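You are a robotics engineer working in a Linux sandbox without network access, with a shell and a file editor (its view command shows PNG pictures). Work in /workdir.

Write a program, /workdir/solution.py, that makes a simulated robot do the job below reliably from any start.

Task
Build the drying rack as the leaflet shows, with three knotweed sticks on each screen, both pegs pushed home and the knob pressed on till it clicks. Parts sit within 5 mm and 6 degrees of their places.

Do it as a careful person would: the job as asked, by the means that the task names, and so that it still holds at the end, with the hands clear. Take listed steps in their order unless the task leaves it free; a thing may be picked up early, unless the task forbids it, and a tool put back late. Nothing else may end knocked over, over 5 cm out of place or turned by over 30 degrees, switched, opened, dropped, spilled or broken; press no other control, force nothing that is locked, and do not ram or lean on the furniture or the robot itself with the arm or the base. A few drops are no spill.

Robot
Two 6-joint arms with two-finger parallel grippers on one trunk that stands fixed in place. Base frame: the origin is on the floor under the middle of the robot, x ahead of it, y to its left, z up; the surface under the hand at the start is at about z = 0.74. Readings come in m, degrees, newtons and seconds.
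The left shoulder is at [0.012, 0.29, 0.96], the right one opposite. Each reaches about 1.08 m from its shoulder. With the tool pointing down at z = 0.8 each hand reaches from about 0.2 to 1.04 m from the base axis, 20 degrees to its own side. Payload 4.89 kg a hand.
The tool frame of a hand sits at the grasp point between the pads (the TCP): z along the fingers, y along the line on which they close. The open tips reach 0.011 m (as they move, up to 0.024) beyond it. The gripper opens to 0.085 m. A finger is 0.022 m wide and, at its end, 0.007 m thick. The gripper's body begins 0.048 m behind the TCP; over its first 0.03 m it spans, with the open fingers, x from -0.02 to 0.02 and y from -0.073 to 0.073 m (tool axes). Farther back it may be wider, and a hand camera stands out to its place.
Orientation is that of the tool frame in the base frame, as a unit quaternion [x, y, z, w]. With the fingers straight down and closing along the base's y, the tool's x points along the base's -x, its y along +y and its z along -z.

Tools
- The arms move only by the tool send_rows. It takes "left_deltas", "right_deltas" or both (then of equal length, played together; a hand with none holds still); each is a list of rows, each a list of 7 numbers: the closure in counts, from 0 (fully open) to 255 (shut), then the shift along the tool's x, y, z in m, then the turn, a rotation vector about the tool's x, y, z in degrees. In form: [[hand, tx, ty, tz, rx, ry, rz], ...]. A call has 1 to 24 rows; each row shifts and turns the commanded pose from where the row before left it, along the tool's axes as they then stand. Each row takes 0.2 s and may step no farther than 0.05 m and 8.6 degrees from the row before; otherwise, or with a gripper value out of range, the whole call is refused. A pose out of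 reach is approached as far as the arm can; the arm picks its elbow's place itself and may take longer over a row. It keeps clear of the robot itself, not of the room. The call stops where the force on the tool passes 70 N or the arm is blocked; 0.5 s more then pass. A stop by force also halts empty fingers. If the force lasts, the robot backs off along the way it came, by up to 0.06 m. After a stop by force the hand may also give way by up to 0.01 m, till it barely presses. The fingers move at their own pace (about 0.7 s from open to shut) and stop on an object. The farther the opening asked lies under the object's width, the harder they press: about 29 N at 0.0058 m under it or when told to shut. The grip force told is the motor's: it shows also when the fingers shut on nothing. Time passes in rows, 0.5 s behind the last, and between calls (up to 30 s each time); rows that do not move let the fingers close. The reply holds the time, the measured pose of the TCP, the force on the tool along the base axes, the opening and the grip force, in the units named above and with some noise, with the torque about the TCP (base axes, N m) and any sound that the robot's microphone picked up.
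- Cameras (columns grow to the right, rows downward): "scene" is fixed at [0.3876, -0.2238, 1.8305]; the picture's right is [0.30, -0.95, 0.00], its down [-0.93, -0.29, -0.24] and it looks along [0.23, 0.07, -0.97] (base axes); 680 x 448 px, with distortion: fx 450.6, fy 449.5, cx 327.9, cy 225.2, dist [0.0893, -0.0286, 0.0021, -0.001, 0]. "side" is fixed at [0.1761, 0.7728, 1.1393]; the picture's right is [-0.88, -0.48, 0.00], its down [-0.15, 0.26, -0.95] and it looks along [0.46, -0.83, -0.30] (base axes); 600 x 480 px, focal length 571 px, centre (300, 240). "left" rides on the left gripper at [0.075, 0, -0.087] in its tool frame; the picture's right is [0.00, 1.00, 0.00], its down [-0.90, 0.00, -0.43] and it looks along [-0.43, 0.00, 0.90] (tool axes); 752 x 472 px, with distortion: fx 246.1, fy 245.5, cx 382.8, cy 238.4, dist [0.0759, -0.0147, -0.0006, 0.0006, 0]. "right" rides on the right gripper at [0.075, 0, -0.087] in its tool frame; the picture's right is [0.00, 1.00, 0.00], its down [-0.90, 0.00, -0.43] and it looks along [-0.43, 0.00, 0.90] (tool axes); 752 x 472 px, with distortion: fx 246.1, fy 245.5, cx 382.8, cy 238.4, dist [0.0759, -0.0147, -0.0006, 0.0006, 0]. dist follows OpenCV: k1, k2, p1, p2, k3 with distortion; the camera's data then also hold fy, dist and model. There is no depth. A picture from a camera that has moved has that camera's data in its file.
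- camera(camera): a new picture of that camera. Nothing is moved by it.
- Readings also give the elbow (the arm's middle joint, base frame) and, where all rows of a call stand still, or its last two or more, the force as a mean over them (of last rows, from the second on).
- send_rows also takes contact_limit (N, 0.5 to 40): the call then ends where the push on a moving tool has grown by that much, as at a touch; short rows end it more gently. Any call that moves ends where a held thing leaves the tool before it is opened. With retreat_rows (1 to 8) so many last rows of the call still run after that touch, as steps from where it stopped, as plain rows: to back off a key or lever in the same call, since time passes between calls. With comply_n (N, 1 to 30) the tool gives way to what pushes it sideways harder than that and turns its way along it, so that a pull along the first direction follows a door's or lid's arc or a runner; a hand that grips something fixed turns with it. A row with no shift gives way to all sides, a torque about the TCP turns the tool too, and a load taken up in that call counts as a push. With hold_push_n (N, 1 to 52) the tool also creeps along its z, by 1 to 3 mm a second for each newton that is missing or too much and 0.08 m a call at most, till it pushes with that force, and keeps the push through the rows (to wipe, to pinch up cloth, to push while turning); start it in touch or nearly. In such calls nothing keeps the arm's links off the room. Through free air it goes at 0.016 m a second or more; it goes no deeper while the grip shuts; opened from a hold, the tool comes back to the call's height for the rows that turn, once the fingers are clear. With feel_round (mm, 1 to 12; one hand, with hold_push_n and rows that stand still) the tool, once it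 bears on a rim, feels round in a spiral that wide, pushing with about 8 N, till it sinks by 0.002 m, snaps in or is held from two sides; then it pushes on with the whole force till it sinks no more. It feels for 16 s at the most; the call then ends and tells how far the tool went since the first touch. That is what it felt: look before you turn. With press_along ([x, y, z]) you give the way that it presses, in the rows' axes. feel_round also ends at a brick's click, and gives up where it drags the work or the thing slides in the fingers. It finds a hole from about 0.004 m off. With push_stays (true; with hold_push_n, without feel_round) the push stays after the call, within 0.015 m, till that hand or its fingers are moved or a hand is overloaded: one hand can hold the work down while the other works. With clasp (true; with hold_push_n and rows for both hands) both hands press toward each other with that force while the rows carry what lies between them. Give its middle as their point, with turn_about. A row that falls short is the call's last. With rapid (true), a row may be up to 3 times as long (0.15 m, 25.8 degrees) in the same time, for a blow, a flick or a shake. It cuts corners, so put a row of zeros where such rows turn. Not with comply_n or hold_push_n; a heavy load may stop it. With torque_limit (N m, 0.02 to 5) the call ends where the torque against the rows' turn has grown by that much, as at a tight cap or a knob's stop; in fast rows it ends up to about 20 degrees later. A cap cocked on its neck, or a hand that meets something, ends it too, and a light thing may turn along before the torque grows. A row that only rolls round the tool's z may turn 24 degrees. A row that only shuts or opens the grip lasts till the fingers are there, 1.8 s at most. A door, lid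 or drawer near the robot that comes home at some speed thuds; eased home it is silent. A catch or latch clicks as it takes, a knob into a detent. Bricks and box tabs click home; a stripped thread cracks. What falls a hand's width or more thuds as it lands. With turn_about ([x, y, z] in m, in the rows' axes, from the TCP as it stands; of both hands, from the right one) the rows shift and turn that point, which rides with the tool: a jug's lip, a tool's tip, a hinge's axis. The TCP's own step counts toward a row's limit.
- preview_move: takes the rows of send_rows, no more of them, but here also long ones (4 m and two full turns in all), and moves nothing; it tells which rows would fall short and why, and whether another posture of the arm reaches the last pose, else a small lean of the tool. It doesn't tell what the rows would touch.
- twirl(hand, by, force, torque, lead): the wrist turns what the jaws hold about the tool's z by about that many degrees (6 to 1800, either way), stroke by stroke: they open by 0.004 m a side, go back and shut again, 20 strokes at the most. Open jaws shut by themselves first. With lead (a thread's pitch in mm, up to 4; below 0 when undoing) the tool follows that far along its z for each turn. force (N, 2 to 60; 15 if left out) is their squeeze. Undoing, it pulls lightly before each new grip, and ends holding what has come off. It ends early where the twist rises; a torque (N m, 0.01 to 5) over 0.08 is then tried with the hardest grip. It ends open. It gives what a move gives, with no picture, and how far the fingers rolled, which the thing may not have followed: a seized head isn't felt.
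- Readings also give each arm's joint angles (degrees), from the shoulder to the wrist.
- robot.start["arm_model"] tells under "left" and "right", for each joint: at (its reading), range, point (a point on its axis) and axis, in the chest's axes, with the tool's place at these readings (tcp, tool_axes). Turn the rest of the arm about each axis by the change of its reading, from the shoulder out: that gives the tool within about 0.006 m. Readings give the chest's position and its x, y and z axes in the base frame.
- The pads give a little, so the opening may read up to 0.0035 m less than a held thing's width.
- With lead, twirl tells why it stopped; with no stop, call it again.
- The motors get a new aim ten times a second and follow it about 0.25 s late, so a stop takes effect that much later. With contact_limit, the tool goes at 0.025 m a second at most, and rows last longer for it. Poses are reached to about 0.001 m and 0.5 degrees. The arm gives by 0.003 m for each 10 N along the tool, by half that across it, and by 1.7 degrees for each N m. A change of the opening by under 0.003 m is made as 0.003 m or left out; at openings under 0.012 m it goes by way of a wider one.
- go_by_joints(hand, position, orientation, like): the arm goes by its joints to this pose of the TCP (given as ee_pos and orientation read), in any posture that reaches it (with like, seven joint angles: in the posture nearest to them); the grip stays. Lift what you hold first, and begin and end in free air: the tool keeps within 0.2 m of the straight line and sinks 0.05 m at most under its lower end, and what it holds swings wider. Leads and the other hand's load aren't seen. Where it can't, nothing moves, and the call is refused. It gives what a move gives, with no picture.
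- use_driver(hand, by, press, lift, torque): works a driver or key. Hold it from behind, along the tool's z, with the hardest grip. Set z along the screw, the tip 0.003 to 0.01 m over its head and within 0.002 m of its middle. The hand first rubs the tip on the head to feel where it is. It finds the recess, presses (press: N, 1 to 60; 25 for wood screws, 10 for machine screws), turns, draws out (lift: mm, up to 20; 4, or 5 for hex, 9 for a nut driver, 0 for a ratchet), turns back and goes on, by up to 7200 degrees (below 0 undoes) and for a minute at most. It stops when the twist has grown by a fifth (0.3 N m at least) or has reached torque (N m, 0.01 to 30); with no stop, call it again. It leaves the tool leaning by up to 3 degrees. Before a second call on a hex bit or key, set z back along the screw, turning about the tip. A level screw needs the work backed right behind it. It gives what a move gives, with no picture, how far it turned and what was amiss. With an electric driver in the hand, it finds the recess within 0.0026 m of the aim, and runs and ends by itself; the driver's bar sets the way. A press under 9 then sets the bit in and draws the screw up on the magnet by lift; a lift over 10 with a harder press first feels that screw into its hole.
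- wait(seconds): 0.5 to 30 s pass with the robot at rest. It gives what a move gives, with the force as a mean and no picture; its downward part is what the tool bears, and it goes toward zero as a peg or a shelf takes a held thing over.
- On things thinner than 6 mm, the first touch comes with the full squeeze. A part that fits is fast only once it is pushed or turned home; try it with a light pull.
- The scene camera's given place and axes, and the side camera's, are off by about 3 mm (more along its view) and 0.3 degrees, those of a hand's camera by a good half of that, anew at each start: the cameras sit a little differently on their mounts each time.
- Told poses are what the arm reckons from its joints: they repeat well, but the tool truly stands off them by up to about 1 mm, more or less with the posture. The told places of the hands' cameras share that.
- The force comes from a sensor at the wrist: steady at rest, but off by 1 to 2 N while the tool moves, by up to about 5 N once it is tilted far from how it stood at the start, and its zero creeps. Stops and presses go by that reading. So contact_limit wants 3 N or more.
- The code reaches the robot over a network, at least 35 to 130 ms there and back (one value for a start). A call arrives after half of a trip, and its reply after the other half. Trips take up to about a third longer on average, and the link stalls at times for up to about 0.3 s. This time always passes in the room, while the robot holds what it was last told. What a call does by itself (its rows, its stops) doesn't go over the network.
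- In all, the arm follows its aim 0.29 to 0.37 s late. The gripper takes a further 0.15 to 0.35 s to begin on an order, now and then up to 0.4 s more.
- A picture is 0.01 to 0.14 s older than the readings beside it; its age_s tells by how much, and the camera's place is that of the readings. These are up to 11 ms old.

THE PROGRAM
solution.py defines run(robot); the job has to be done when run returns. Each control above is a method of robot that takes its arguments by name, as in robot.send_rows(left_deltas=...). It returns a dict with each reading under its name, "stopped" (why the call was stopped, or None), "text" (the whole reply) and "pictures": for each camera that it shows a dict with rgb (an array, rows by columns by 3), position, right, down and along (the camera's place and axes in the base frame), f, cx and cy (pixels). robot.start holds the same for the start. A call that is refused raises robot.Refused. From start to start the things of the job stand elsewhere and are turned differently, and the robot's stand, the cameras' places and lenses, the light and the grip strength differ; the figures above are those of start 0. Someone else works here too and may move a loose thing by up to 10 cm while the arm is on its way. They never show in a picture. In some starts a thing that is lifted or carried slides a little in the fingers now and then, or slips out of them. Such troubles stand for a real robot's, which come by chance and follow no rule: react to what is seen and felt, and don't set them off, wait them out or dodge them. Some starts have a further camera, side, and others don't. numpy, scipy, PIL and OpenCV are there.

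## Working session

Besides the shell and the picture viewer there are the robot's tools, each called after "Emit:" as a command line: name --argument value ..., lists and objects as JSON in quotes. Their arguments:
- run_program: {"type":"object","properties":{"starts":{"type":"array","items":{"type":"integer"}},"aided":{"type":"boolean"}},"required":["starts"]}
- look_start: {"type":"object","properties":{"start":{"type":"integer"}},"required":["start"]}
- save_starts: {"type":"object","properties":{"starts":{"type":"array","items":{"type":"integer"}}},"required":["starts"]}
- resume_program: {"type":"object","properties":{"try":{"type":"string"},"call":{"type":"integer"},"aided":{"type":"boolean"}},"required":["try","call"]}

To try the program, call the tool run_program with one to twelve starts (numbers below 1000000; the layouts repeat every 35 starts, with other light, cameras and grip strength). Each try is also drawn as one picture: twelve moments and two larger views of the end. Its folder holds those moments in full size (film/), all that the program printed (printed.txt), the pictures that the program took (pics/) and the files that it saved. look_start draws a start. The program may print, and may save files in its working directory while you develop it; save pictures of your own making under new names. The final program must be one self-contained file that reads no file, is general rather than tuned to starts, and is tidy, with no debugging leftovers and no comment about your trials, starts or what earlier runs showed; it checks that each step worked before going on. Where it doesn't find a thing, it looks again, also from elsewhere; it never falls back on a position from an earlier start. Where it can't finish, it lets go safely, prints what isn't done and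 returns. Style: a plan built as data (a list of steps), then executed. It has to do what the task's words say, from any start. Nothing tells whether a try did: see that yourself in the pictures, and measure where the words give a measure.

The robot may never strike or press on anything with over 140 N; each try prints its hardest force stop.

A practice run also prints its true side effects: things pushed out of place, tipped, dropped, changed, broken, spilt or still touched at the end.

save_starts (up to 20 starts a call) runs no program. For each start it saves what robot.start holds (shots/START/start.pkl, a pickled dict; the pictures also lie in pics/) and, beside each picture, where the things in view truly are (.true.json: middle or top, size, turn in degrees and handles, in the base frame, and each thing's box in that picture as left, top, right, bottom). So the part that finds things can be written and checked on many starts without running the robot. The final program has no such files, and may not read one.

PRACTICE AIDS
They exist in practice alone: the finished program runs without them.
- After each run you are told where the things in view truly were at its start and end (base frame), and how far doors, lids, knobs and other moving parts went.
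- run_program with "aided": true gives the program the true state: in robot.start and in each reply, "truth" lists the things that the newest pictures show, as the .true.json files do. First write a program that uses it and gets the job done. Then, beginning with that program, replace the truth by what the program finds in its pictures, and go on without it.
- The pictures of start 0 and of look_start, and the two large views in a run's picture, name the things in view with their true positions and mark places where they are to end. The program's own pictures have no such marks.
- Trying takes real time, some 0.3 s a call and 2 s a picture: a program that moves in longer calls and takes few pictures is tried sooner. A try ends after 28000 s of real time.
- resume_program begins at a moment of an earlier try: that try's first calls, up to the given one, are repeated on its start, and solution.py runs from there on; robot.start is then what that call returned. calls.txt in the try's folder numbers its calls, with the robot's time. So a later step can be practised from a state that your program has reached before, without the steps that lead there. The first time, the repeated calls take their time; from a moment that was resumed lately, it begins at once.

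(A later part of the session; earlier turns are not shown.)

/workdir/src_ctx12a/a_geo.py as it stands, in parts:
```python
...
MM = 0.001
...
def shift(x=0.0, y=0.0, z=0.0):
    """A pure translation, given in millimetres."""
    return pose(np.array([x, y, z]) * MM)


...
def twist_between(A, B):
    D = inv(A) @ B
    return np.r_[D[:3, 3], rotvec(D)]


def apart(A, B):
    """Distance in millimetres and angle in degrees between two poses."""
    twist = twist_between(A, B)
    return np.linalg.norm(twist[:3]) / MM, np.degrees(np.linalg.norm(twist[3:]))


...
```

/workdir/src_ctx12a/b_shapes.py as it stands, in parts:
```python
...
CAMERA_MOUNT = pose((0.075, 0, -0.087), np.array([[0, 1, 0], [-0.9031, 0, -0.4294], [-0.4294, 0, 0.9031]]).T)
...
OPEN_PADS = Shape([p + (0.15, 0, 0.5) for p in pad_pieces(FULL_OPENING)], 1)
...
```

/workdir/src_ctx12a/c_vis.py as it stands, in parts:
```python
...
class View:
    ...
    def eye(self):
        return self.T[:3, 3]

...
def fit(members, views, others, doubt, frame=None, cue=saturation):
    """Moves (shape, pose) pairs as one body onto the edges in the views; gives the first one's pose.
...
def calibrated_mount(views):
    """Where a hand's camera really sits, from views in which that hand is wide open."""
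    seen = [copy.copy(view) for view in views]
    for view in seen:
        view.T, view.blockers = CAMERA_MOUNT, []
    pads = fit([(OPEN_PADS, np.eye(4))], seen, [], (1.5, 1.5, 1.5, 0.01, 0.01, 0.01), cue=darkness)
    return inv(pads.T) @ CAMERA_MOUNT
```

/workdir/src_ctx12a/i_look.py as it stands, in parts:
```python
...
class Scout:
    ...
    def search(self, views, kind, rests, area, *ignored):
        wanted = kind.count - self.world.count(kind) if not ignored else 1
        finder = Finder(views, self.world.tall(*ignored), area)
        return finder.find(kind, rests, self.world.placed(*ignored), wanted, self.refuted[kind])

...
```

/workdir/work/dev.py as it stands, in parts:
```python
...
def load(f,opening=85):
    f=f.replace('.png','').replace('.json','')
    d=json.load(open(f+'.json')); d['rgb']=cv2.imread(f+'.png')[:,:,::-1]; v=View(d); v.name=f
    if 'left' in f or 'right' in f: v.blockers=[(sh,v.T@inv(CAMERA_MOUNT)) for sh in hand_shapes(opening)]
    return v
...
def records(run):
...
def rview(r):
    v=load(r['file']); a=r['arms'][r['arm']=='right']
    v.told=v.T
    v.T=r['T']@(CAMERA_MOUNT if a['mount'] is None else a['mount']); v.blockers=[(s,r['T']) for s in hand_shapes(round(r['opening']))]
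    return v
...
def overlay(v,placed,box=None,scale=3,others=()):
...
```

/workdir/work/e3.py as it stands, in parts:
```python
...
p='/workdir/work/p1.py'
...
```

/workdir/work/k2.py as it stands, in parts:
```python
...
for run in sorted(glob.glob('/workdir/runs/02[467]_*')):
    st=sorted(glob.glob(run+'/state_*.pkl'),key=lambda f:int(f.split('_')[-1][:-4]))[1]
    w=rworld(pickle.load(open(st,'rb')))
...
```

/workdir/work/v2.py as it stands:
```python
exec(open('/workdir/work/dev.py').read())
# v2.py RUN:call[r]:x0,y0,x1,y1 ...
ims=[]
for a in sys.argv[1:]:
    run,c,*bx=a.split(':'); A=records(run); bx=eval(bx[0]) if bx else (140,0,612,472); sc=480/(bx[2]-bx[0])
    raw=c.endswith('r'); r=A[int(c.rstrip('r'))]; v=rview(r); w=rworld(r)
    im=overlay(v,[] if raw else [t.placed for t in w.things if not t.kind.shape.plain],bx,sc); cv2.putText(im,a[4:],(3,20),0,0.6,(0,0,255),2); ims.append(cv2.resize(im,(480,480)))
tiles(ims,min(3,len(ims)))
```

```bash
cd /workdir; awk '/STEP fit the bottom screen/{f=1} f' runs/035_start509/log.txt | grep -v "  pic" | sed -n '1,75p' | cut -c1-175
```

```text
[64] STEP fit the bottom screen cpu 38 real 265
[64] choice left wanted 1.4 rank 0 90 -30 spin 0 opening 32 seat 0
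[65]   mv l 1  t 109.6 [360.2, 620.0, 1100.2] err [0.3, -0.1, 0.1] 0.06 F [0.6, -0.3, -0.3] w 32.0 M [0.04, 0.08, 0.01] 
[67]   mv r 20  t 114.4 [359.2, -699.3, 1101.6] err [-0.8, 0.7, 1.6] 0.43 F [-0.2, 0.2, 0.5] w 23.8 M [-0.04, -0.02, 0.02] 
[69]   mv l 24  t 120.1 [660.1, 104.7, 861.6] err [-0.8, 0.5, -1.7] 0.11 F [-0.2, -0.2, 0.0] w 32.0 M [0.01, -0.01, 0.04] 
[70]   mv l 3  t 121.4 [619.6, 4.6, 821.9] err [-0.6, -0.0, -0.3] 0.52 F [0.2, -0.1, -0.1] w 32.0 M [0.01, 0.05, 0.04] 
[71] refit screen e0.57 c0.88 n1053 at [733.3, 3.8, 753.2] h-89.3 d[3.3, -1.1, 3.9] r[0.7, -0.5, 0.3]
[71] refit screen e0.57 c0.88 n1053 at [733.3, 3.8, 753.1] h-89.2 d[3.3, -1.1, 3.9] r[0.8, -0.5, 0.3]
[71] refit screen e0.38 c0.69 n1074 at [715.1, 3.7, 753.0] h90.8 d[-14.8, -1.3, 3.7] r[-0.6, -0.2, -179.6]
[71] located e0.57 c0.88 n1053 at [733.3, 3.8, 753.2] h-89.3 d[3.3, -1.1, 3.9] r[0.7, -0.5, 0.3]
[71] settled e0.00 c0.00 n0 at [733.3, 3.8, 753.2] h-89.3 d[0.0, 0.0, 0.0] r[0.0, 0.0, 0.0]
[73]   mv l 1  t 123.3 [623.0, 2.2, 825.2] err [0.1, 0.2, -0.0] 0.06 F [-0.1, -0.3, -0.5] w 32.0 M [0.03, -0.02, 0.05] 
[74] refit screen e0.56 c0.88 n2109 at [733.3, 3.9, 753.3] h-89.3 d[0.1, 0.1, 0.2] r[0.0, 0.0, 0.0]
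[74] refit screen e0.56 c0.88 n2109 at [733.3, 3.9, 753.3] h-89.3 d[0.1, 0.1, 0.2] r[-0.0, 0.0, 0.0]
[74] refit screen e0.46 c0.70 n2169 at [726.9, 3.9, 753.1] h90.7 d[-6.4, 0.1, -0.0] r[0.3, -0.8, 179.9]
[74] located e0.56 c0.88 n2109 at [733.3, 3.9, 753.3] h-89.3 d[0.1, 0.1, 0.2] r[0.0, 0.0, 0.0]
[74] settled e0.00 c0.00 n0 at [734.1, 3.9, 751.4] h-89.3 d[0.8, -0.0, -1.9] r[-0.3, -0.8, -0.0]
[75]   mv l 1  t 125.5 [636.1, 3.8, 800.9] err [0.3, 1.2, 0.3] 0.28 F [-0.2, -0.5, 0.4] w 32.0 M [0.05, 0.02, 0.06] 
[76]   mv l 1 {'contact_limit': 6} t 127.2 [649.0, 2.8, 779.3] err [0.3, -0.0, 0.1] 0.26 F [-0.4, -0.3, 0.4] w 32.4 M [0.02, -0.02, 0.06] 
[77]   mv l 1  t 128.7 [648.9, 2.8, 779.3] err [0.1, -0.0, 0.0] 0.12 F [-0.2, -0.4, 0.5] w 16.0 M [0.04, 0.0, 0.07] 
[78]   mv l 2  t 129.8 [648.8, 3.1, 829.2] err [-0.1, 0.3, -0.1] 0.11 F [0.2, -0.5, -0.9] w 16.0 M [0.05, 0.03, 0.05] 
[79] refit screen e0.60 c0.86 n986 at [733.9, 2.1, 803.6] h-89.3 d[-0.2, -1.9, 2.4] r[-0.4, 0.9, 0.2]
[79] refit screen e0.60 c0.86 n986 at [734.0, 2.1, 803.6] h-89.3 d[-0.1, -1.9, 2.4] r[-0.4, 1.0, 0.2]
[79] refit screen e0.60 c0.86 n988 at [734.0, 2.1, 803.6] h-89.3 d[-0.2, -1.9, 2.4] r[-0.4, 1.0, 0.2]
[79] load [ 1.8 -0.2  2.4 -0.9 -0.4  0.2] 0.6
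[81]   mv l 21  t 135.5 [538.9, -208.6, 822.0] err [-0.3, 0.1, 0.4] 0.13 F [0.0, -0.4, 0.1] w 16.0 M [0.05, 0.05, 0.06] 
[82] refit screen e0.64 c0.87 n984 at [624.2, -212.3, 795.9] h-90.9 d[0.3, -0.2, -0.1] r[0.2, 0.1, 0.1]
[82] refit screen e0.64 c0.87 n986 at [624.2, -212.3, 796.0] h-90.9 d[0.3, -0.2, -0.0] r[0.2, 0.2, 0.1]
[82] refit screen e0.64 c0.87 n986 at [624.2, -212.3, 795.9] h-91.0 d[0.3, -0.2, -0.0] r[0.2, 0.2, 0.1]
[82] load [ 0.2  0.3 -0.1 -0.1  0.2  0.1] 0.64
[82] rack e0.35 c0.00 n127 at [767.2, -216.7, 772.5] h-90.2 d[3.7, -2.4, 0.5] r[-0.0, 0.0, 0.7]
[82] refit first side e0.29 c0.88 n37 at [767.6, -150.1, 772.1] h-90.3 d[0.2, 0.1, 0.1] r[-0.1, 0.0, -0.0]
[82] refit second side e0.43 c0.88 n32 at [766.7, -283.0, 771.9] h89.8 d[-0.3, 0.1, -0.1] r[-0.0, -0.0, -0.0]
[83]   mv l 1 {'contact_limit': 6} t 137.7 [565.1, -213.2, 819.7] err [0.7, 0.1, 0.2] 0.18 F [-0.5, -0.5, -0.5] w 16.0 M [0.04, -0.02, 0.06] 
[84] refit screen e0.63 c0.88 n986 at [650.5, -216.1, 794.0] h-90.3 d[-0.0, -0.0, 0.0] r[0.1, 0.0, 0.0]
[84] refit screen e0.63 c0.88 n986 at [650.5, -216.1, 794.0] h-90.3 d[-0.0, -0.0, 0.0] r[0.1, 0.0, 0.0]
[84] refit screen e0.63 c0.88 n986 at [650.5, -216.1, 794.0] h-90.3 d[-0.0, -0.0, 0.0] r[0.1, 0.0, 0.0]
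[84] load [ 0.  -0.   0.  -0.   0.1  0. ] 0.63
[84] rack e0.44 c0.00 n159 at [770.3, -218.6, 772.2] h-91.1 d[3.1, -2.0, 0.2] r[-0.0, 0.0, -0.8]
[84] refit first side e0.21 c0.67 n38 at [771.6, -151.2, 772.1] h-91.3 d[-0.0, 1.0, 0.1] r[-0.3, 0.0, -0.3]
[84] refit second side e0.49 c0.98 n37 at [769.1, -285.0, 772.0] h88.9 d[0.0, 0.0, 0.0] r[-0.0, 0.0, -0.0]
[85]   mv l 1 {'contact_limit': 6} t 139.0 [568.0, -212.1, 819.9] err [0.3, 0.3, 0.5] 0.28 F [-0.2, -0.3, -0.2] w 16.0 M [0.01, 0.01, 0.05] 
[86]   mv l 11 {'contact_limit': 6} t 145.4 [681.7, -214.5, 818.2] err [-4.0, 0.1, 4.8] 0.3 F [-0.1, -0.2, 0.2] w 16.0 M [0.03, -0.01, 0.05] STOP stopped in row 11 (left hand)
[86] seated [-1.   0.  -6.2  0.6  2.1 -4.8]
[87]   mv l 3 {'contact_limit': 12} t 150.7 [568.4, -211.5, 820.2] err [0.7, 0.9, 0.8] 0.33 F [0.1, -0.3, -0.3] w 16.0 M [0.04, 0.06, 0.03] 
[88] refit screen e0.63 c0.87 n984 at [653.6, -215.9, 794.6] h-91.4 d[-0.0, -0.0, 0.4] r[0.2, -0.2, -0.0]
[88] refit screen e0.63 c0.87 n984 at [653.6, -215.9, 794.6] h-91.4 d[-0.0, -0.0, 0.4] r[0.2, -0.2, -0.0]
[88] refit screen e0.63 c0.87 n984 at [653.6, -215.9, 794.6] h-91.4 d[-0.0, -0.0, 0.4] r[0.2, -0.2, -0.0]
[88] load [ 0.  -0.   0.4  0.2  0.2 -0. ] 0.63
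[88] rack e0.45 c0.00 n157 at [771.0, -219.0, 772.4] h-91.0 d[0.7, -0.4, 0.4] r[-0.0, 0.0, 0.1]
[88] refit first side e0.32 c0.76 n38 at [771.9, -151.6, 772.1] h-91.3 d[-0.3, 1.1, 0.1] r[-0.4, 0.0, -0.3]
[88] refit second side e0.52 c0.98 n36 at [770.1, -285.5, 772.1] h89.0 d[0.2, -0.1, 0.1] r[-0.1, 0.0, -0.0]
[89]   mv l 1 {'contact_limit': 6} t 152.1 [568.3, -211.5, 819.9] err [0.0, 0.3, 0.3] 0.24 F [0.2, -0.5, -0.5] w 16.0 M [0.07, 0.05, 0.05] 
[90]   mv l 11 {'contact_limit': 6} t 158.6 [682.9, -214.6, 818.2] err [-3.4, -0.5, 4.6] 0.16 F [0.3, -0.3, 0.0] w 16.0 M [0.06, 0.03, 0.05] STOP stopped in row 11 (left hand)
[90] seated [-0.5  0.6 -5.7 -2.1 -0.5  1.8]
[91]   mv l 3 {'contact_limit': 12} t 163.8 [568.6, -211.4, 820.0] err [0.3, 0.4, 0.4] 0.25 F [0.7, -0.4, -0.7] w 16.0 M [0.05, 0.12, 0.04] 
[92] refit screen e0.64 c0.89 n992 at [653.8, -215.5, 794.8] h-91.0 d[-0.0, 0.6, 0.4] r[0.4, -0.3, 0.3]
[92] refit screen e0.64 c0.89 n992 at [653.8, -215.5, 794.8] h-91.0 d[-0.0, 0.6, 0.4] r[0.4, -0.3, 0.3]
[92] refit screen e0.64 c0.89 n992 at [653.8, -215.5, 794.8] h-91.0 d[-0.0, 0.6, 0.4] r[0.4, -0.3, 0.3]
[92] load [-0.6 -0.   0.4  0.3  0.4  0.3] 0.64
[92] rack e0.43 c0.00 n154 at [772.8, -220.0, 772.0] h-90.9 d[1.8, -1.0, 0.0] r[-0.1, 0.0, 0.1]
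[92] refit first side e0.20 c0.63 n35 at [773.8, -152.8, 772.1] h-91.1 d[-0.1, 0.8, 0.1] r[-0.2, 0.0, -0.2]
[92] refit second side e0.53 c0.99 n37 at [771.8, -286.3, 772.0] h89.0 d[0.1, 0.1, 0.0] r[-0.1, 0.0, -0.0]
[93]   mv l 1 {'contact_limit': 6} t 165.2 [570.4, -213.8, 820.9] err [-0.2, 0.2, 0.1] 0.37 F [0.0, 0.0, -0.5] w 16.0 M [-0.01, 0.03, 0.02] 
[94]   mv l 11 {'contact_limit': 6} t 171.6 [684.0, -215.5, 819.2] err [-4.5, 0.4, 4.4] 0.45 F [0.0, -0.6, -0.4] w 16.0 M [0.1, 0.03, 0.09] STOP stopped in row 11 (left hand):
[94] seated [-1.7 -0.3 -6.1  4.5 -6.3 -1.6]
[95]   mv l 3 {'contact_limit': 12} t 176.9 [571.3, -214.0, 819.3] err [0.8, -0.0, 0.0] 0.15 F [0.7, -0.2, -0.7] w 16.0 M [0.01, 0.08, 0.03] 
[96] refit screen e0.64 c0.89 n999 at [656.4, -218.1, 794.5] h-91.0 d[0.0, -0.2, 0.7] r[-0.1, -0.5, -0.1]
[96] refit screen e0.64 c0.89 n999 at [656.4, -218.1, 794.5] h-91.0 d[0.0, -0.2, 0.7] r[-0.1, -0.5, -0.1]
[96] refit screen e0.64 c0.89 n999 at [656.4, -218.1, 794.5] h-91.0 d[0.0, -0.2, 0.7] r[-0.1, -0.5, -0.0]
[96] load [ 0.2  0.   0.7  0.5 -0.1 -0.1] 0.64
[96] rack e0.42 c0.00 n150 at [774.9, -220.3, 772.2] h-90.8 d[2.0, -0.3, 0.2] r[-0.1, 0.0, 0.1]
[96] refit first side e0.22 c0.66 n35 at [775.7, -153.0, 772.1] h-91.0 d[-0.1, 0.9, 0.1] r[-0.2, 0.0, -0.2]
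[96] refit second side e0.52 c0.98 n33 at [774.0, -286.6, 772.0] h89.1 d[0.1, 0.1, 0.0] r[-0.0, 0.0, -0.0]
[97]   mv l 1 {'contact_limit': 6} t 178.2 [572.1, -214.5, 817.9] err [-0.5, 0.2, 0.1] 0.15 F [0.0, -0.3, -0.2] w 16.0 M [0.02, 0.05, 0.04] 
```

```bash
cd /workdir; python - <<'E'
exec(open('/workdir/work/dev.py').read())
A=records('035_start509'); print([c for c in A if 64<c<125])
E
python work/v2.py 035_start509:82 035_start509:84 035_start509:88
```

```text
[71, 74, 79, 82, 84, 88, 92, 96, 100, 104, 108, 110, 114, 118, 124]
```

View /workdir/work/m.png

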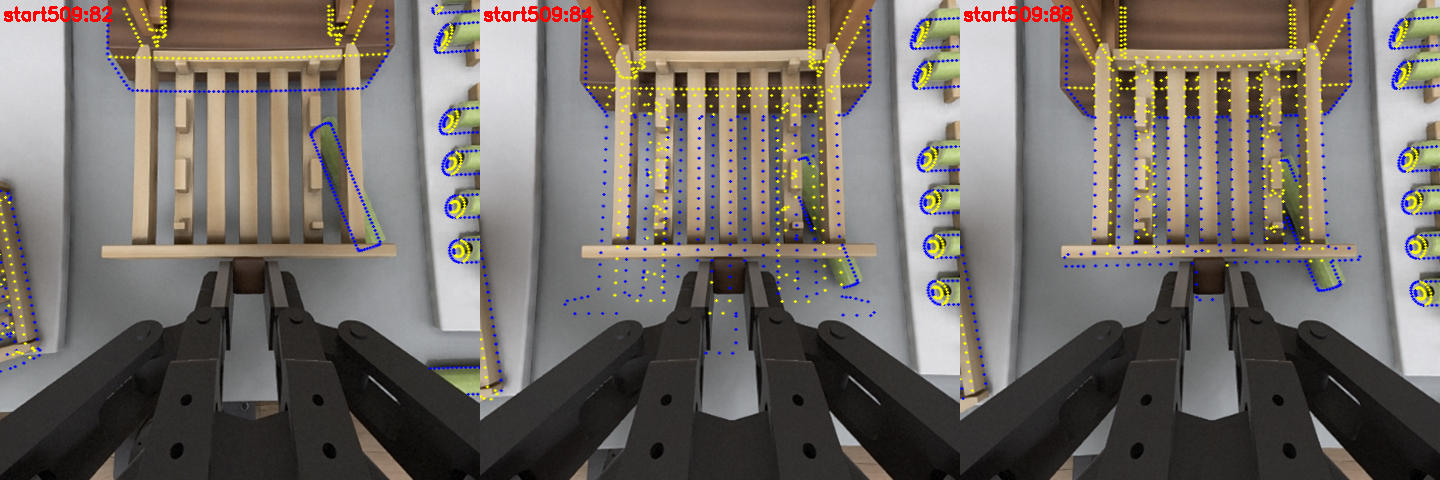

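```bash
cd /workdir; sed -n '/^def calibrated_mount/,$p' src/c_vis.py; cat > work/mounts.py <<'E'
exec(open('/workdir/work/dev.py').read())
rows=[]
for d in sorted(glob.glob('/workdir/runs/0[23]*_start*')):
    if d.split('/')[-1][:3] not in ('026','027','028','030','032','033','035'): continue
    fs=sorted(glob.glob(d+'/state_*.pkl'),key=lambda f:int(f.split('_')[-1][:-4]))
    if len(fs)<2: continue
    st=pickle.load(open(fs[1],'rb'))
    for n,a in zip('lr',st['arms']):
        tw=twist_between(CAMERA_MOUNT,a['mount'])/np.repeat([MM,np.radians(1)],3); rows.append((d.split('/')[-1],n,tw))
A=np.array([r[2] for r in rows]); print(A.mean(0),A.std(0))
for r in rows:
    if '509' in r[0] or '501' in r[0] or (np.abs(r[2]-A.mean(0))>2.8*A.std(0)).any(): print(r[0],r[1],r[2].round(2))
E
python work/mounts.py
```

```text
def calibrated_mount(views):
    """Where a hand's camera really sits, from views in which that hand is wide open."""
    seen = [copy.copy(view) for view in views]
    for view in seen:
        view.T, view.blockers = CAMERA_MOUNT, []
    pads = fit([(OPEN_PADS, np.eye(4))], seen, [], (1.5, 1.5, 1.5, 0.01, 0.01, 0.01), cue=darkness)
    return inv(pads.T) @ CAMERA_MOUNT
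[-0.057 -0.148 -0.01  -0.     0.     0.   ] [0.99  0.954 1.782 0.    0.002 0.004]
027_start151 r [-1.    2.69  0.61 -0.    0.    0.  ]
035_start501 l [ 1.17 -1.76 -0.45 -0.   -0.   -0.  ]
035_start501 r [-0.29  0.92 -1.02 -0.    0.    0.  ]
035_start509 l [ 1.44  0.18 -2.55  0.   -0.   -0.  ]
035_start509 r [-0.59  1.04  2.36 -0.    0.    0.01]
```

```bash
cd /workdir; sed -n '1,/^def calibrated_mount/p' src/c_vis.py
```

```text
# ---------------------------------------------------------------------------
# Pictures, and fitting a shape's edges to them
# ---------------------------------------------------------------------------

SWELL_PX = 0.4


def saturation(rgb):
    return (rgb.max(-1) - rgb.min(-1)) / (rgb.max(-1) + 20)


def brightness(rgb):
    return np.log(rgb.mean(-1) + 40)


def darkness(rgb):
    return -brightness(rgb)


@dataclass(frozen=True)
class Tint:
    """A colour as log(red / green) and log(green / blue), with the range of its brightness."""
    warm: float
    yellow: float
    level: tuple = (30, 300)
    slack: float = 0.09

    def __call__(self, rgb):
        r, g, b = np.moveaxis(np.log(rgb + 4), -1, 0)
        size = np.hypot(self.warm, self.yellow)
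        along = ((r - g) * self.warm + (g - b) * self.yellow) / size ** 2
        across = ((r - g) * self.yellow - (g - b) * self.warm) / size
        top = rgb.max(-1)
        lit = np.clip(np.minimum(top / self.level[0], self.level[1] / (top + 1)), 0, 1) ** 3
        return lit * np.clip((along - 0.25) / 0.45, 0, 1) * np.exp(-0.5 * (across / self.slack) ** 4)


class View:
    """One picture with its camera. `blockers` are the (shape, pose) pairs of the robot in it."""

    def __init__(self, picture):
        axes = np.array([picture["right"], picture["down"], picture["along"]]).T
        self.T = pose(picture["position"], Rotation.from_matrix(axes).as_matrix())
        self.focal = np.array([picture["f"], picture.get("fy", picture["f"])], float)
        self.centre = np.array([picture["cx"], picture["cy"]], float) - 0.5
        self.lens = np.array(picture.get("dist", np.zeros(5)), float)
        self.blockers = []
        rgb = np.asarray(picture["rgb"], np.float32)[..., :3]
        self.size = np.array(rgb.shape[1::-1])
        coarse = cv2.resize(rgb, None, fx=0.2, fy=0.2, interpolation=cv2.INTER_AREA).reshape(-1, 3)
        greys = coarse[(coarse.min(1) > 0.72 * coarse.max(1)) & (coarse.max(1) > 70) & (coarse.max(1) < 250)]
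        white = np.median(greys if len(greys) > 50 else coarse, axis=0)
        self.rgb = rgb * (150 / np.maximum(white, 1)).astype(np.float32)

    @property
    def eye(self):
        return self.T[:3, 3]

    def project(self, points):
        """Pixels of the points; those behind the camera or far aside land outside the picture."""
        q = (points - self.eye) @ self.T[:3, :3]
        depth = np.maximum(q[..., 2], 1e-6)
        x, y = np.clip(q[..., 0] / depth, -4, 4), np.clip(q[..., 1] / depth, -4, 4)
        r = np.minimum(x * x + y * y, 3.2)
        k1, k2, p1, p2, k3 = self.lens
        scale = 1 + r * (k1 + r * (k2 + r * k3))
        bent = np.stack([x * scale + 2 * p1 * x * y + p2 * (r + 2 * x * x),
                         y * scale + 2 * p2 * x * y + p1 * (r + 2 * y * y)], -1)
        return bent * self.focal + self.centre

    def lift(self, pixels):
        """Points one metre deep on the sight lines through the pixels."""
        flat = cv2.undistortPoints(((pixels - self.centre) / self.focal).reshape(-1, 1, 2), np.eye(3), self.lens)
        return apply(self.T, np.c_[flat.reshape(-1, 2), np.ones(len(pixels))])

    def shows(self, pixels, border=3):
        return ((pixels >= border) & (pixels <= self.size - 1 - border)).all(-1)

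    def sample(self, pixels, image=None):
        pixels = pixels.astype(np.float32)
        return cv2.remap(self.rgb if image is None else image, pixels[..., 0], pixels[..., 1],
                         cv2.INTER_LINEAR, borderMode=cv2.BORDER_REPLICATE)

    def reach(self, points, placed):
        """Share of the way to each point at which the sight line first meets a placed shape."""
        return first_hits(self.eye, points - self.eye, placed)

    def nearness(self, placed):
        """An image of one over the depth of the robot and the placed shapes."""
        small = self.size // 6
        pixels = (np.stack(np.meshgrid(*map(np.arange, small)), -1) + 0.5) * self.size / small
        depths = self.reach(self.lift(pixels.reshape(-1, 2)), [*self.blockers, *placed])
        return cv2.resize((1 / depths).reshape(small[::-1]).astype(np.float32), tuple(self.size))

    def patches(self, shape, T, others):
        """The colours where the placed shape should show, and those of the free ground around it."""
        pixels = self.project(apply(T, shape.skeleton))
        pixels = pixels[self.shows(pixels)]
        if len(pixels) < 8:
            return np.zeros((0, 3)), np.zeros((0, 3))
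        rim = 0.012 * self.focal[0] / np.linalg.norm(apply(T, shape.middle) - self.eye)
        grid = np.stack(np.meshgrid(*np.linspace(pixels.min(0) - rim, pixels.max(0) + rim, 40).T), -1).reshape(-1, 2)
        grid = grid[self.shows(grid)]
        far, colours = self.lift(grid), self.sample(grid[None])[0]
        own = self.reach(far, [(shape, T)])
        rest = self.reach(far, [*((s, U) for s, U in others if not s.plain), *self.blockers])
        return colours[own < rest], colours[np.isinf(own) & np.isinf(rest)]


class Outline:
    """The edges of a placed shape that one view can show, with the picture's response across them."""

    STEP = 0.5

    def __init__(self, shape, T, view, others, reach_px, cue):
        self.view = view
        sight = unit(apply(inv(T), view.eye) - shape.points)
        facing = np.einsum("nij,nj->ni", shape.faces, sight)
        rim = (facing.max(1) > 0) & (facing.min(1) <= 0)
        keep = rim | (shape.creased & (facing.min(1) > 0.12))
        keep &= np.abs((sight * shape.tangents).sum(1)) < 0.96
        keep &= view.shows(view.project(apply(T, shape.points)), 5)
        keep = np.flatnonzero(keep)
        keep = keep[view.reach(apply(T, shape.points[keep]), [(shape, T)]) > 0.997]
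        self.thinning = 1 + len(keep) // 500
        keep = keep[::self.thinning]
        outward = unit(np.cross(sight[keep], shape.tangents[keep]))
        outward *= np.sign((outward * shape.faces[keep].sum(1)).sum(1))[:, None]
        points, outward = apply(T, shape.points[keep]), outward @ T[:3, :3].T
        pixel = np.linalg.norm(points - view.eye, axis=1, keepdims=True) / view.focal[0]
        others = [*((s, U) for s, U in others if not s.plain), *view.blockers]
        beside = [view.reach(points + k * pixel * outward, others) for k in (2.5, -1.5)]
        seen = np.minimum(*beside) > 1 - 2 / view.focal[0]
        own = view.reach(points + 2.5 * pixel * outward, [(shape, T)])
        self.rim = rim[keep][seen]
        self.bare = self.rim & (np.isinf(own) & np.isinf(beside[0]))[seen]
        self.local, points, outward = shape.points[keep][seen], points[seen], outward[seen]
        self.pixels = view.project(points)
        along = unit(view.project(points + 1e-4 * shape.tangents[keep][seen] @ T[:3, :3].T) - self.pixels)
        self.normals = along[:, ::-1] * [1, -1]
        self.normals *= np.sign(((view.project(points + 1e-4 * outward) - self.pixels) * self.normals).sum(1))[:, None]
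        self.offsets = np.arange(-np.ceil(reach_px), np.ceil(reach_px) + 0.1, self.STEP)
        if len(points):
            self.slope, self.response = self._respond(along, cue)

    def _respond(self, along, cue):
        """Edges against the bare background count only where the cue falls from inside to outside."""
        padded = np.arange(-4, len(self.offsets) + 4) * self.STEP + self.offsets[0]
        line = self.pixels[:, None] + padded[None, :, None] * self.normals[:, None]
        colour = np.mean([self.view.sample(line + k * along[:, None]) for k in (-1.2, 0, 1.2)], axis=0)
        inner, outer = colour[:, :-8], colour[:, 8:]
        slope = np.linalg.norm(colour[:, 6:-2] - colour[:, 2:-6], axis=2)
        level = 0.5 * (inner.mean(2) + outer.mean(2)) + 40
        gate = np.where(self.bare[:, None], np.clip(0.1 + (cue(inner) - cue(outer)) / 0.15, 0.1, 1.0), 0.6)
        return slope, gate * np.tanh(slope / level / 0.3)

    def moved(self, T):
        """How far each edge point has gone across its edge at pose T, in pixels."""
        return ((self.view.project(apply(T, self.local)) - self.pixels) * self.normals).sum(1)

    def jacobian(self, frame, inside):
        """The same for small twists of a frame that carries the shape at `inside`."""
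        here = self.moved(frame @ inside)
        return np.stack([(self.moved(nudged(frame, 1e-5 * axis) @ inside) - here) / 1e-5 for axis in np.eye(6)], 1)

    def matches(self, expected, width):
        """The offset and strength of the likeliest picture edge near each expected offset."""
        s = self.slope
        peak = np.zeros(s.shape, bool)
        peak[:, 1:-1] = (s[:, 1:-1] >= s[:, :-2]) & (s[:, 1:-1] > s[:, 2:])
        nearness = np.exp(-0.5 * ((self.offsets - expected[:, None]) / width) ** 2)
        best = np.clip(np.argmax(self.response * peak * nearness, 1), 1, s.shape[1] - 2)
        row = np.arange(len(s))
        a, b, c = s[row, best - 1], s[row, best], s[row, best + 1]
        refined = np.clip(0.5 * (a - c) / np.minimum(a - 2 * b + c, -1e-6), -0.5, 0.5)
        return self.offsets[best] + refined * self.STEP, self.response[row, best] * peak[row, best]


@dataclass
class Fit:
    """A fitted pose. `edges` is the mean strength of the picture's edges at the `count` points of its outline."""
    T: np.ndarray
    edges: float = 0.0
    count: int = 0
    colour: float = 0.0

    @property
    def merit(self):
        return self.edges * self.colour

    @property
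    def believed(self):
        return self.edges > 0.27 and self.merit > 0.17

    @property
    def clear(self):
        return self.merit > 0.33

    @property
    def evidence(self):
        """Unlike the merit, this grows with each further edge that the pose explains."""
        return self.count * (self.edges - 0.2) * max(self.colour, 0.01)


def level_axes(shape, T):
    return pose(apply(T, shape.middle)) @ turn(Z, heading(T[:, int(abs(T[2, 0]) > 0.8)]))


def fit(members, views, others, doubt, frame=None, cue=saturation):
    """Moves (shape, pose) pairs as one body onto the edges in the views; gives the first one's pose.

    `doubt` is how far they may be off, in millimetres and degrees along the axes of `frame`.
    Without a frame these are level axes through the first shape's middle, turned the way it lies.
    Blur makes bright things look thicker and dark ones thinner, so that swell is fitted as well.
    """
    sigma = np.array(doubt, float) * np.repeat([MM, np.radians(1)], 3)
    first = level_axes(*members[0]) if frame is None else frame
    carried = [(shape, inv(first) @ T) for shape, T in members]

    def outlines(frame, reach_px):
        placed = [(shape, frame @ inside) for shape, inside in carried]
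        found = [(Outline(shape, T, view, [*others, *placed[:k], *placed[k + 1:]], reach_px(view), cue), carried[k][1])
                 for k, (shape, T) in enumerate(placed) for view in views]
        return [(outline, inside) for outline, inside in found if len(outline.local)]

    def search_px(view):
        travel = 2.5 * (sigma[:3].max() + sigma[3:].max() * members[0][0].radius)
        return np.clip(travel * view.focal[0] / max(np.linalg.norm(first[:3, 3] - view.eye), 0.08), 4, 60)

    frame, swell = nudged(first, coarse_twist(outlines(first, search_px), first, sigma)), 0.0
    prior = np.append(sigma, SWELL_PX) ** -2
    for widths in ((2.5, 2.0, 1.5), (1.2, 1.0, 0.8, 0.8)):
        seen = outlines(frame, lambda view: 2.5 * widths[0])
        if sum(len(o.local) for o, _ in seen) < 8:
            return Fit(members[0][1])
        J = np.vstack([np.c_[o.jacobian(frame, inside), o.rim] for o, inside in seen])
        for width in widths:
            now = [o.moved(frame @ inside) + swell * o.rim for o, inside in seen]
            found, strength = np.hstack([o.matches(n, width) for (o, _), n in zip(seen, now)])
            error = found - np.hstack(now)
            weight = strength * np.clip(1 - (error / (2 * width)) ** 2, 0, 1) ** 2
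            pull = J.T @ (weight * error) - prior * np.append(twist_between(first, frame), swell)
            step = np.linalg.solve(J.T @ (J * weight[:, None]) + np.diag(prior), pull)
            frame, swell = nudged(frame, step[:6]), swell + step[6]
    shares = np.hstack([np.full(len(o.local), o.thinning) for o, _ in seen])
    edges = np.average(strength * np.exp(-0.5 * (error / 1.2) ** 2), weights=shares)
    return Fit(frame @ carried[0][1], float(edges), int(shares.sum()))


def coarse_twist(outlines, frame, sigma):
    """The best of many twists within the doubt, judged by the edge responses.

    Long edges match all along their length, so each axis is also swept through the whole doubt.
    """
    noise = np.random.default_rng(0).standard_normal((1200, 6)).clip(-2.5, 2.5)
    noise[0] = 0
    sweep = np.linspace(-2.5, 2.5, 81)[:, None] * sigma
    some = slice(None, None, 1 + sum(len(o.local) for o, _ in outlines) // 400)
    tables = [(o.response[some], o.jacobian(frame, inside)[some], o.offsets) for o, inside in outlines]

    def best_of(twists, blur):
        score, count = 0, 0
        for response, J, offsets in tables:
            smooth = cv2.GaussianBlur(response, (0, 1), blur)
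            column = ((J @ twists.T - offsets[0]) / Outline.STEP + 0.5).clip(0, len(offsets) - 1).astype(int)
            score, count = score + np.take_along_axis(smooth, column, 1).sum(0), count + len(J)
        return twists[np.argmax(score / count - 0.002 * ((twists / sigma) ** 2).sum(1))]

    best = np.zeros(6)
    for scale, blur in ((1.0, 3.0), (0.4, 2.0), (0.15, 1.0)) if tables else ():
        best = best_of(best + noise * sigma * scale, blur)
        best = best_of(np.vstack([best, *(np.where(axis, sweep, best) for axis in np.eye(6))]), max(blur, 2))
    return best


def fit_hole(shape, T, views, others):
    return fit([(shape, T)], views, others, (1.5, 1.5, 0.01, 0.01, 0.01, 0.01), T, darkness)


def calibrated_mount(views):
```

```bash
cd /workdir; cat > work/cal509.py <<'E'
exec(open('/workdir/work/dev.py').read())
run=sys.argv[1]; hand=sys.argv[2]
A=records(run); V=[rview(r) for c,r in A.items() if r['arm']==hand and r['opening']>84 and c<30]
m=calibrated_mount(V); tw=lambda m:(twist_between(CAMERA_MOUNT,m)*1000)[:3].round(2)
print('all',tw(m),[tw(calibrated_mount([v])) for v in V])
ims=[]
for v in V:
    u=copy.copy(v); u.T=m; u.blockers=[]
    print(fit([(OPEN_PADS,np.eye(4))],[u],[],(.01,)*6,cue=darkness).edges)
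    ims.append(np.hstack([overlay(u,[(OPEN_PADS,np.eye(4))],b,4) for b in ((225,235,325,345),(440,235,540,345))]))
cv2.imwrite('/workdir/work/m.png',np.vstack(ims[:3]))
E
python work/cal509.py 035_start509 left
```

```text
all [ 1.44  0.18 -2.55] [array([ 1.44,  0.15, -2.52]), array([-0.95,  2.05,  2.44]), array([-0.93,  1.95,  2.26])]
0.45574135867868604
0.4432510644583197
0.40819091867943325
```

View /workdir/work/m.png

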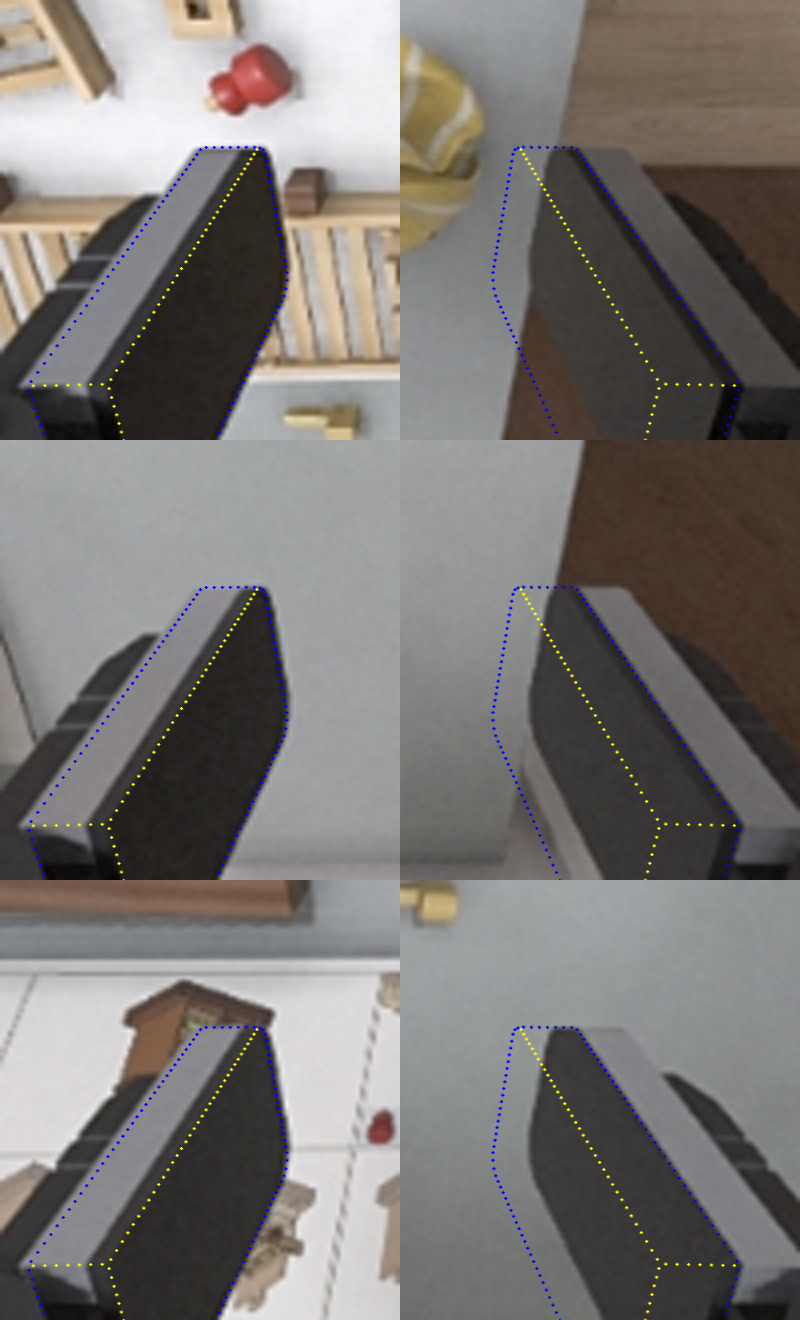

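```bash
cd /workdir; cat > work/cal_all.py <<'E'
exec(open('/workdir/work/dev.py').read())
runs=[d.split('/')[-1] for d in sorted(glob.glob('/workdir/runs/0[23]*_start*')) if d.split('/')[-1][:3] in ('026','027','028','029','030','032','033','035')]
part=int(sys.argv[1])
tw=lambda m:(twist_between(CAMERA_MOUNT,m)*1000)[:3].round(1)
for run in runs[part::2]:
  for hand,n in (('left',3),('right',4)):
    fs=sorted((p for p in glob.glob(f'/workdir/runs/{run}/pics/*_{hand}.png') if '/000_' not in p),key=lambda p:int(p.split('/')[-1].split('_')[0]))[:n]
    V=[load(f) for f in fs]
    for v in V: v.T,v.blockers=CAMERA_MOUNT,[]
    old=fit([(OPEN_PADS,np.eye(4))],V,[],(1.5,1.5,1.5,.01,.01,.01),cue=darkness)
    t=time.process_time()
    F=[fit([(OPEN_PADS,CAMERA_MOUNT@shift(a,0,b)@inv(CAMERA_MOUNT))],V,[],(1,1.5,1,.01,.01,.01),CAMERA_MOUNT@shift(a,0,b)@inv(CAMERA_MOUNT)@CAMERA_MOUNT,cue=darkness) for a in (-2,0,2) for b in (-3.5,0,3.5)]
    b=max(F,key=lambda f:f.edges); d=apart(b.T,old.T)[0]
    rivals=[f.edges for f in F if apart(f.T,b.T)[0]>1]
    print(run,hand[0],'old',tw(inv(old.T)@CAMERA_MOUNT),f'{old.edges:.2f} new',tw(inv(b.T)@CAMERA_MOUNT),f'{b.edges:.2f} d{d:.1f} agree{9-len(rivals)} rival{max(rivals,default=0):.2f} {time.process_time()-t:.1f}s',flush=True)
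E
export OMP_NUM_THREADS=1 OPENBLAS_NUM_THREADS=1; (timeout 400 python work/cal_all.py 0 > /tmp/a.txt 2>&1 & timeout 400 python work/cal_all.py 1 > /tmp/b.txt 2>&1; wait); cat /tmp/a.txt /tmp/b.txt > /tmp/cal.txt; wc -l /tmp/cal.txt; head -4 /tmp/cal.txt; grep -vE " d0.[0-3] " /tmp/cal.txt; python - <<'E'
import re,numpy as np
L=[re.search(r'new.*\] (\S+) d(\S+) agree(\d) rival(\S+)',l) for l in open('/tmp/cal.txt')]
A=np.array([[float(x) for x in m.groups()] for m in L if m]); print(np.percentile(A,[0,2,10,50,100],axis=0)); print(np.sort(A[:,0]-A[:,3])[:10])
E
```

```text
176 /tmp/cal.txt
026_start106 l old [ 0.8 -0.1  3.2] 0.49 new [ 0.8 -0.1  3.2] 0.49 d0.0 agree4 rival0.44 0.5s
026_start106 r old [ 0.8 -0.3  1.6] 0.47 new [ 0.8 -0.3  1.6] 0.46 d0.0 agree6 rival0.43 0.6s
026_start111 l old [-0.4  1.1  1.6] 0.47 new [-0.4  1.1  1.6] 0.47 d0.0 agree6 rival0.42 0.5s
026_start111 r old [-2.5  0.5  1. ] 0.47 new [-2.5  0.5  1. ] 0.47 d0.0 agree4 rival0.42 0.6s
026_start121 l old [ 0.   0.3 -0.8] 0.45 new [0.  1.1 1.9] 0.47 d2.8 agree1 rival0.46 0.5s
026_start121 r old [0.6 1.9 0.4] 0.40 new [0.6 1.4 2. ] 0.45 d1.7 agree3 rival0.42 0.6s
027_start143 r old [ 0.4 -0.7 -1.8] 0.46 new [0.4 0.2 0.9] 0.47 d2.9 agree2 rival0.47 0.6s
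027_start147 r old [ 0.8  0.1 -1.4] 0.46 new [0.8 1.  1.3] 0.48 d2.9 agree2 rival0.46 0.6s
027_start149 l old [-0.9  1.3 -1.4] 0.46 new [-0.9  2.2  1.3] 0.48 d2.9 agree1 rival0.47 0.5s
027_start149 r old [-0.3  1.2 -4. ] 0.42 new [-0.2  0.7 -2.4] 0.47 d1.7 agree3 rival0.44 0.6s
027_start151 r old [-1.   2.7  0.6] 0.41 new [-1.   2.1  2.2] 0.46 d1.7 agree3 rival0.41 0.6s
027_start155 l old [ 0.2  1.7 -0.4] 0.41 new [0.1 1.3 1.1] 0.45 d1.6 agree3 rival0.44 0.5s
028_start194 r old [-0.5 -0.3 -3.2] 0.42 new [-0.5  0.6 -0.5] 0.44 d2.8 agree1 rival0.42 0.6s
028_start197 r old [-0.7 -1.5 -0.9] 0.47 new [-0.7 -0.6  1.8] 0.47 d2.9 agree1 rival0.47 0.6s
029_start210 l old [-0.4  3.1  0.2] 0.41 new [-0.4  2.5  1.7] 0.45 d1.6 agree3 rival0.42 0.5s
029_start212 l old [-0.1  1.4 -1.2] 0.40 new [-0.1  1.   0.4] 0.45 d1.6 agree3 rival0.45 0.5s
030_start302 r old [-1.6 -1.1 -1.3] 0.40 new [-1.5 -0.9  0.8] 0.46 d2.2 agree1 rival0.43 0.5s
030_start306 r old [-0.2  0.5 -2.1] 0.45 new [-0.2  1.3  0.7] 0.46 d2.9 agree2 rival0.46 0.6s
030_start310 r old [ 0.9 -1.3 -4. ] 0.43 new [ 0.9 -0.4 -1.2] 0.45 d3.0 agree1 rival0.43 0.6s
032_start410 r old [-1.5  1.9  1.1] 0.40 new [-1.4  1.4  2.7] 0.45 d1.7 agree1 rival0.43 0.6s
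033_start418 l old [1.9 0.1 0.1] 0.45 new [-0.6  2.   4.9] 0.53 d5.7 agree3 rival0.45 0.5s
035_start502 r old [ 0.3  1.  -1.7] 0.44 new [0.3 1.8 1.1] 0.44 d2.9 agree2 rival0.44 0.6s
035_start504 r old [ 0.7 -0.2 -2. ] 0.45 new [0.7 0.7 0.8] 0.46 d2.9 agree3 rival0.45 0.6s
035_start510 r old [ 0.   1.1 -0.4] 0.41 new [-0.1  0.8  1. ] 0.46 d1.5 agree3 rival0.41 0.6s
026_start154 r old [ 1.  -0.4 -1.5] 0.45 new [1.  0.5 1.2] 0.46 d2.8 agree3 rival0.45 0.6s
027_start145 l old [ 0.6 -0.4 -2.3] 0.45 new [0.6 0.5 0.4] 0.47 d2.9 agree3 rival0.45 0.5s
027_start145 r old [-0.4 -0.4  0.4] 0.42 new [-0.4  0.4  3. ] 0.46 d2.7 agree1 rival0.41 0.6s
027_start152 l old [ 0.4  0.  -1.5] 0.40 new [ 0.4 -0.5  0. ] 0.45 d1.6 agree3 rival0.40 0.5s
027_start158 l old [-0.4  0.2 -2.3] 0.42 new [-0.4  1.   0.3] 0.43 d2.7 agree3 rival0.42 0.5s
027_start173 l old [-0.5  1.1 -2.1] 0.41 new [-0.5  1.9 -4. ] 0.47 d2.1 agree3 rival0.41 0.5s
028_start196 r old [ 1.2 -0.6 -1.7] 0.42 new [1.2 0.1 0.9] 0.45 d2.7 agree3 rival0.42 0.6s
029_start211 r old [-2.3  0.1 -2.1] 0.45 new [-2.3  1.   0.6] 0.47 d2.8 agree2 rival0.45 0.6s
029_start215 r old [-0.8  2.8  0.5] 0.42 new [-0.8  2.3  2.1] 0.46 d1.7 agree2 rival0.44 0.6s
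030_start301 l old [ 1.1 -1.  -2.7] 0.41 new [ 1.1 -0.2 -4.5] 0.45 d2.0 agree3 rival0.41 0.4s
030_start301 r old [ 0.5  0.2 -3.4] 0.43 new [ 0.5  1.1 -0.6] 0.47 d2.9 agree2 rival0.45 0.6s
030_start309 l old [ 0.4 -0.3 -0.7] 0.43 new [0.4 0.6 2. ] 0.46 d2.8 agree1 rival0.45 0.5s
030_start311 l old [-0.2  2.  -0.5] 0.38 new [-0.1  1.5  1. ] 0.43 d1.6 agree2 rival0.41 0.5s
032_start403 r old [ 0.7 -0.6 -1.2] 0.46 new [0.7 0.3 1.5] 0.47 d2.9 agree3 rival0.46 0.5s
033_start417 l old [ 0.4 -0.6 -1.2] 0.42 new [0.4 0.2 1.5] 0.45 d2.7 agree2 rival0.43 0.6s
033_start419 r old [ 0.   0.3 -4.1] 0.40 new [ 0.   0.9 -1.5] 0.48 d2.7 agree1 rival0.45 0.6s
033_start423 r old [ 1.8 -1.1 -1.8] 0.45 new [ 1.8 -0.2  0.9] 0.46 d2.8 agree2 rival0.45 0.6s
035_start501 l old [ 1.2 -1.8 -0.5] 0.45 new [-1.3  0.2  4.3] 0.51 d5.7 agree3 rival0.45 0.5s
035_start501 r old [-0.3  0.9 -1. ] 0.42 new [-0.3  0.5  0.6] 0.47 d1.6 agree2 rival0.44 0.6s
035_start505 l old [ 1.3 -0.8 -4.1] 0.45 new [ 1.3  0.1 -1.3] 0.46 d2.9 agree1 rival0.45 0.5s
035_start509 l old [ 1.4  0.2 -2.6] 0.44 new [-1.   2.1  2.4] 0.48 d5.8 agree4 rival0.44 0.5s
[[0.41  0.    1.    0.   ]
 [0.43  0.    1.    0.335]
 [0.45  0.    2.    0.405]
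 [0.48  0.    6.    0.43 ]
 [0.54  5.8   9.    0.47 ]]
[0.   0.   0.   0.   0.   0.   0.01 0.01 0.01 0.01]
```

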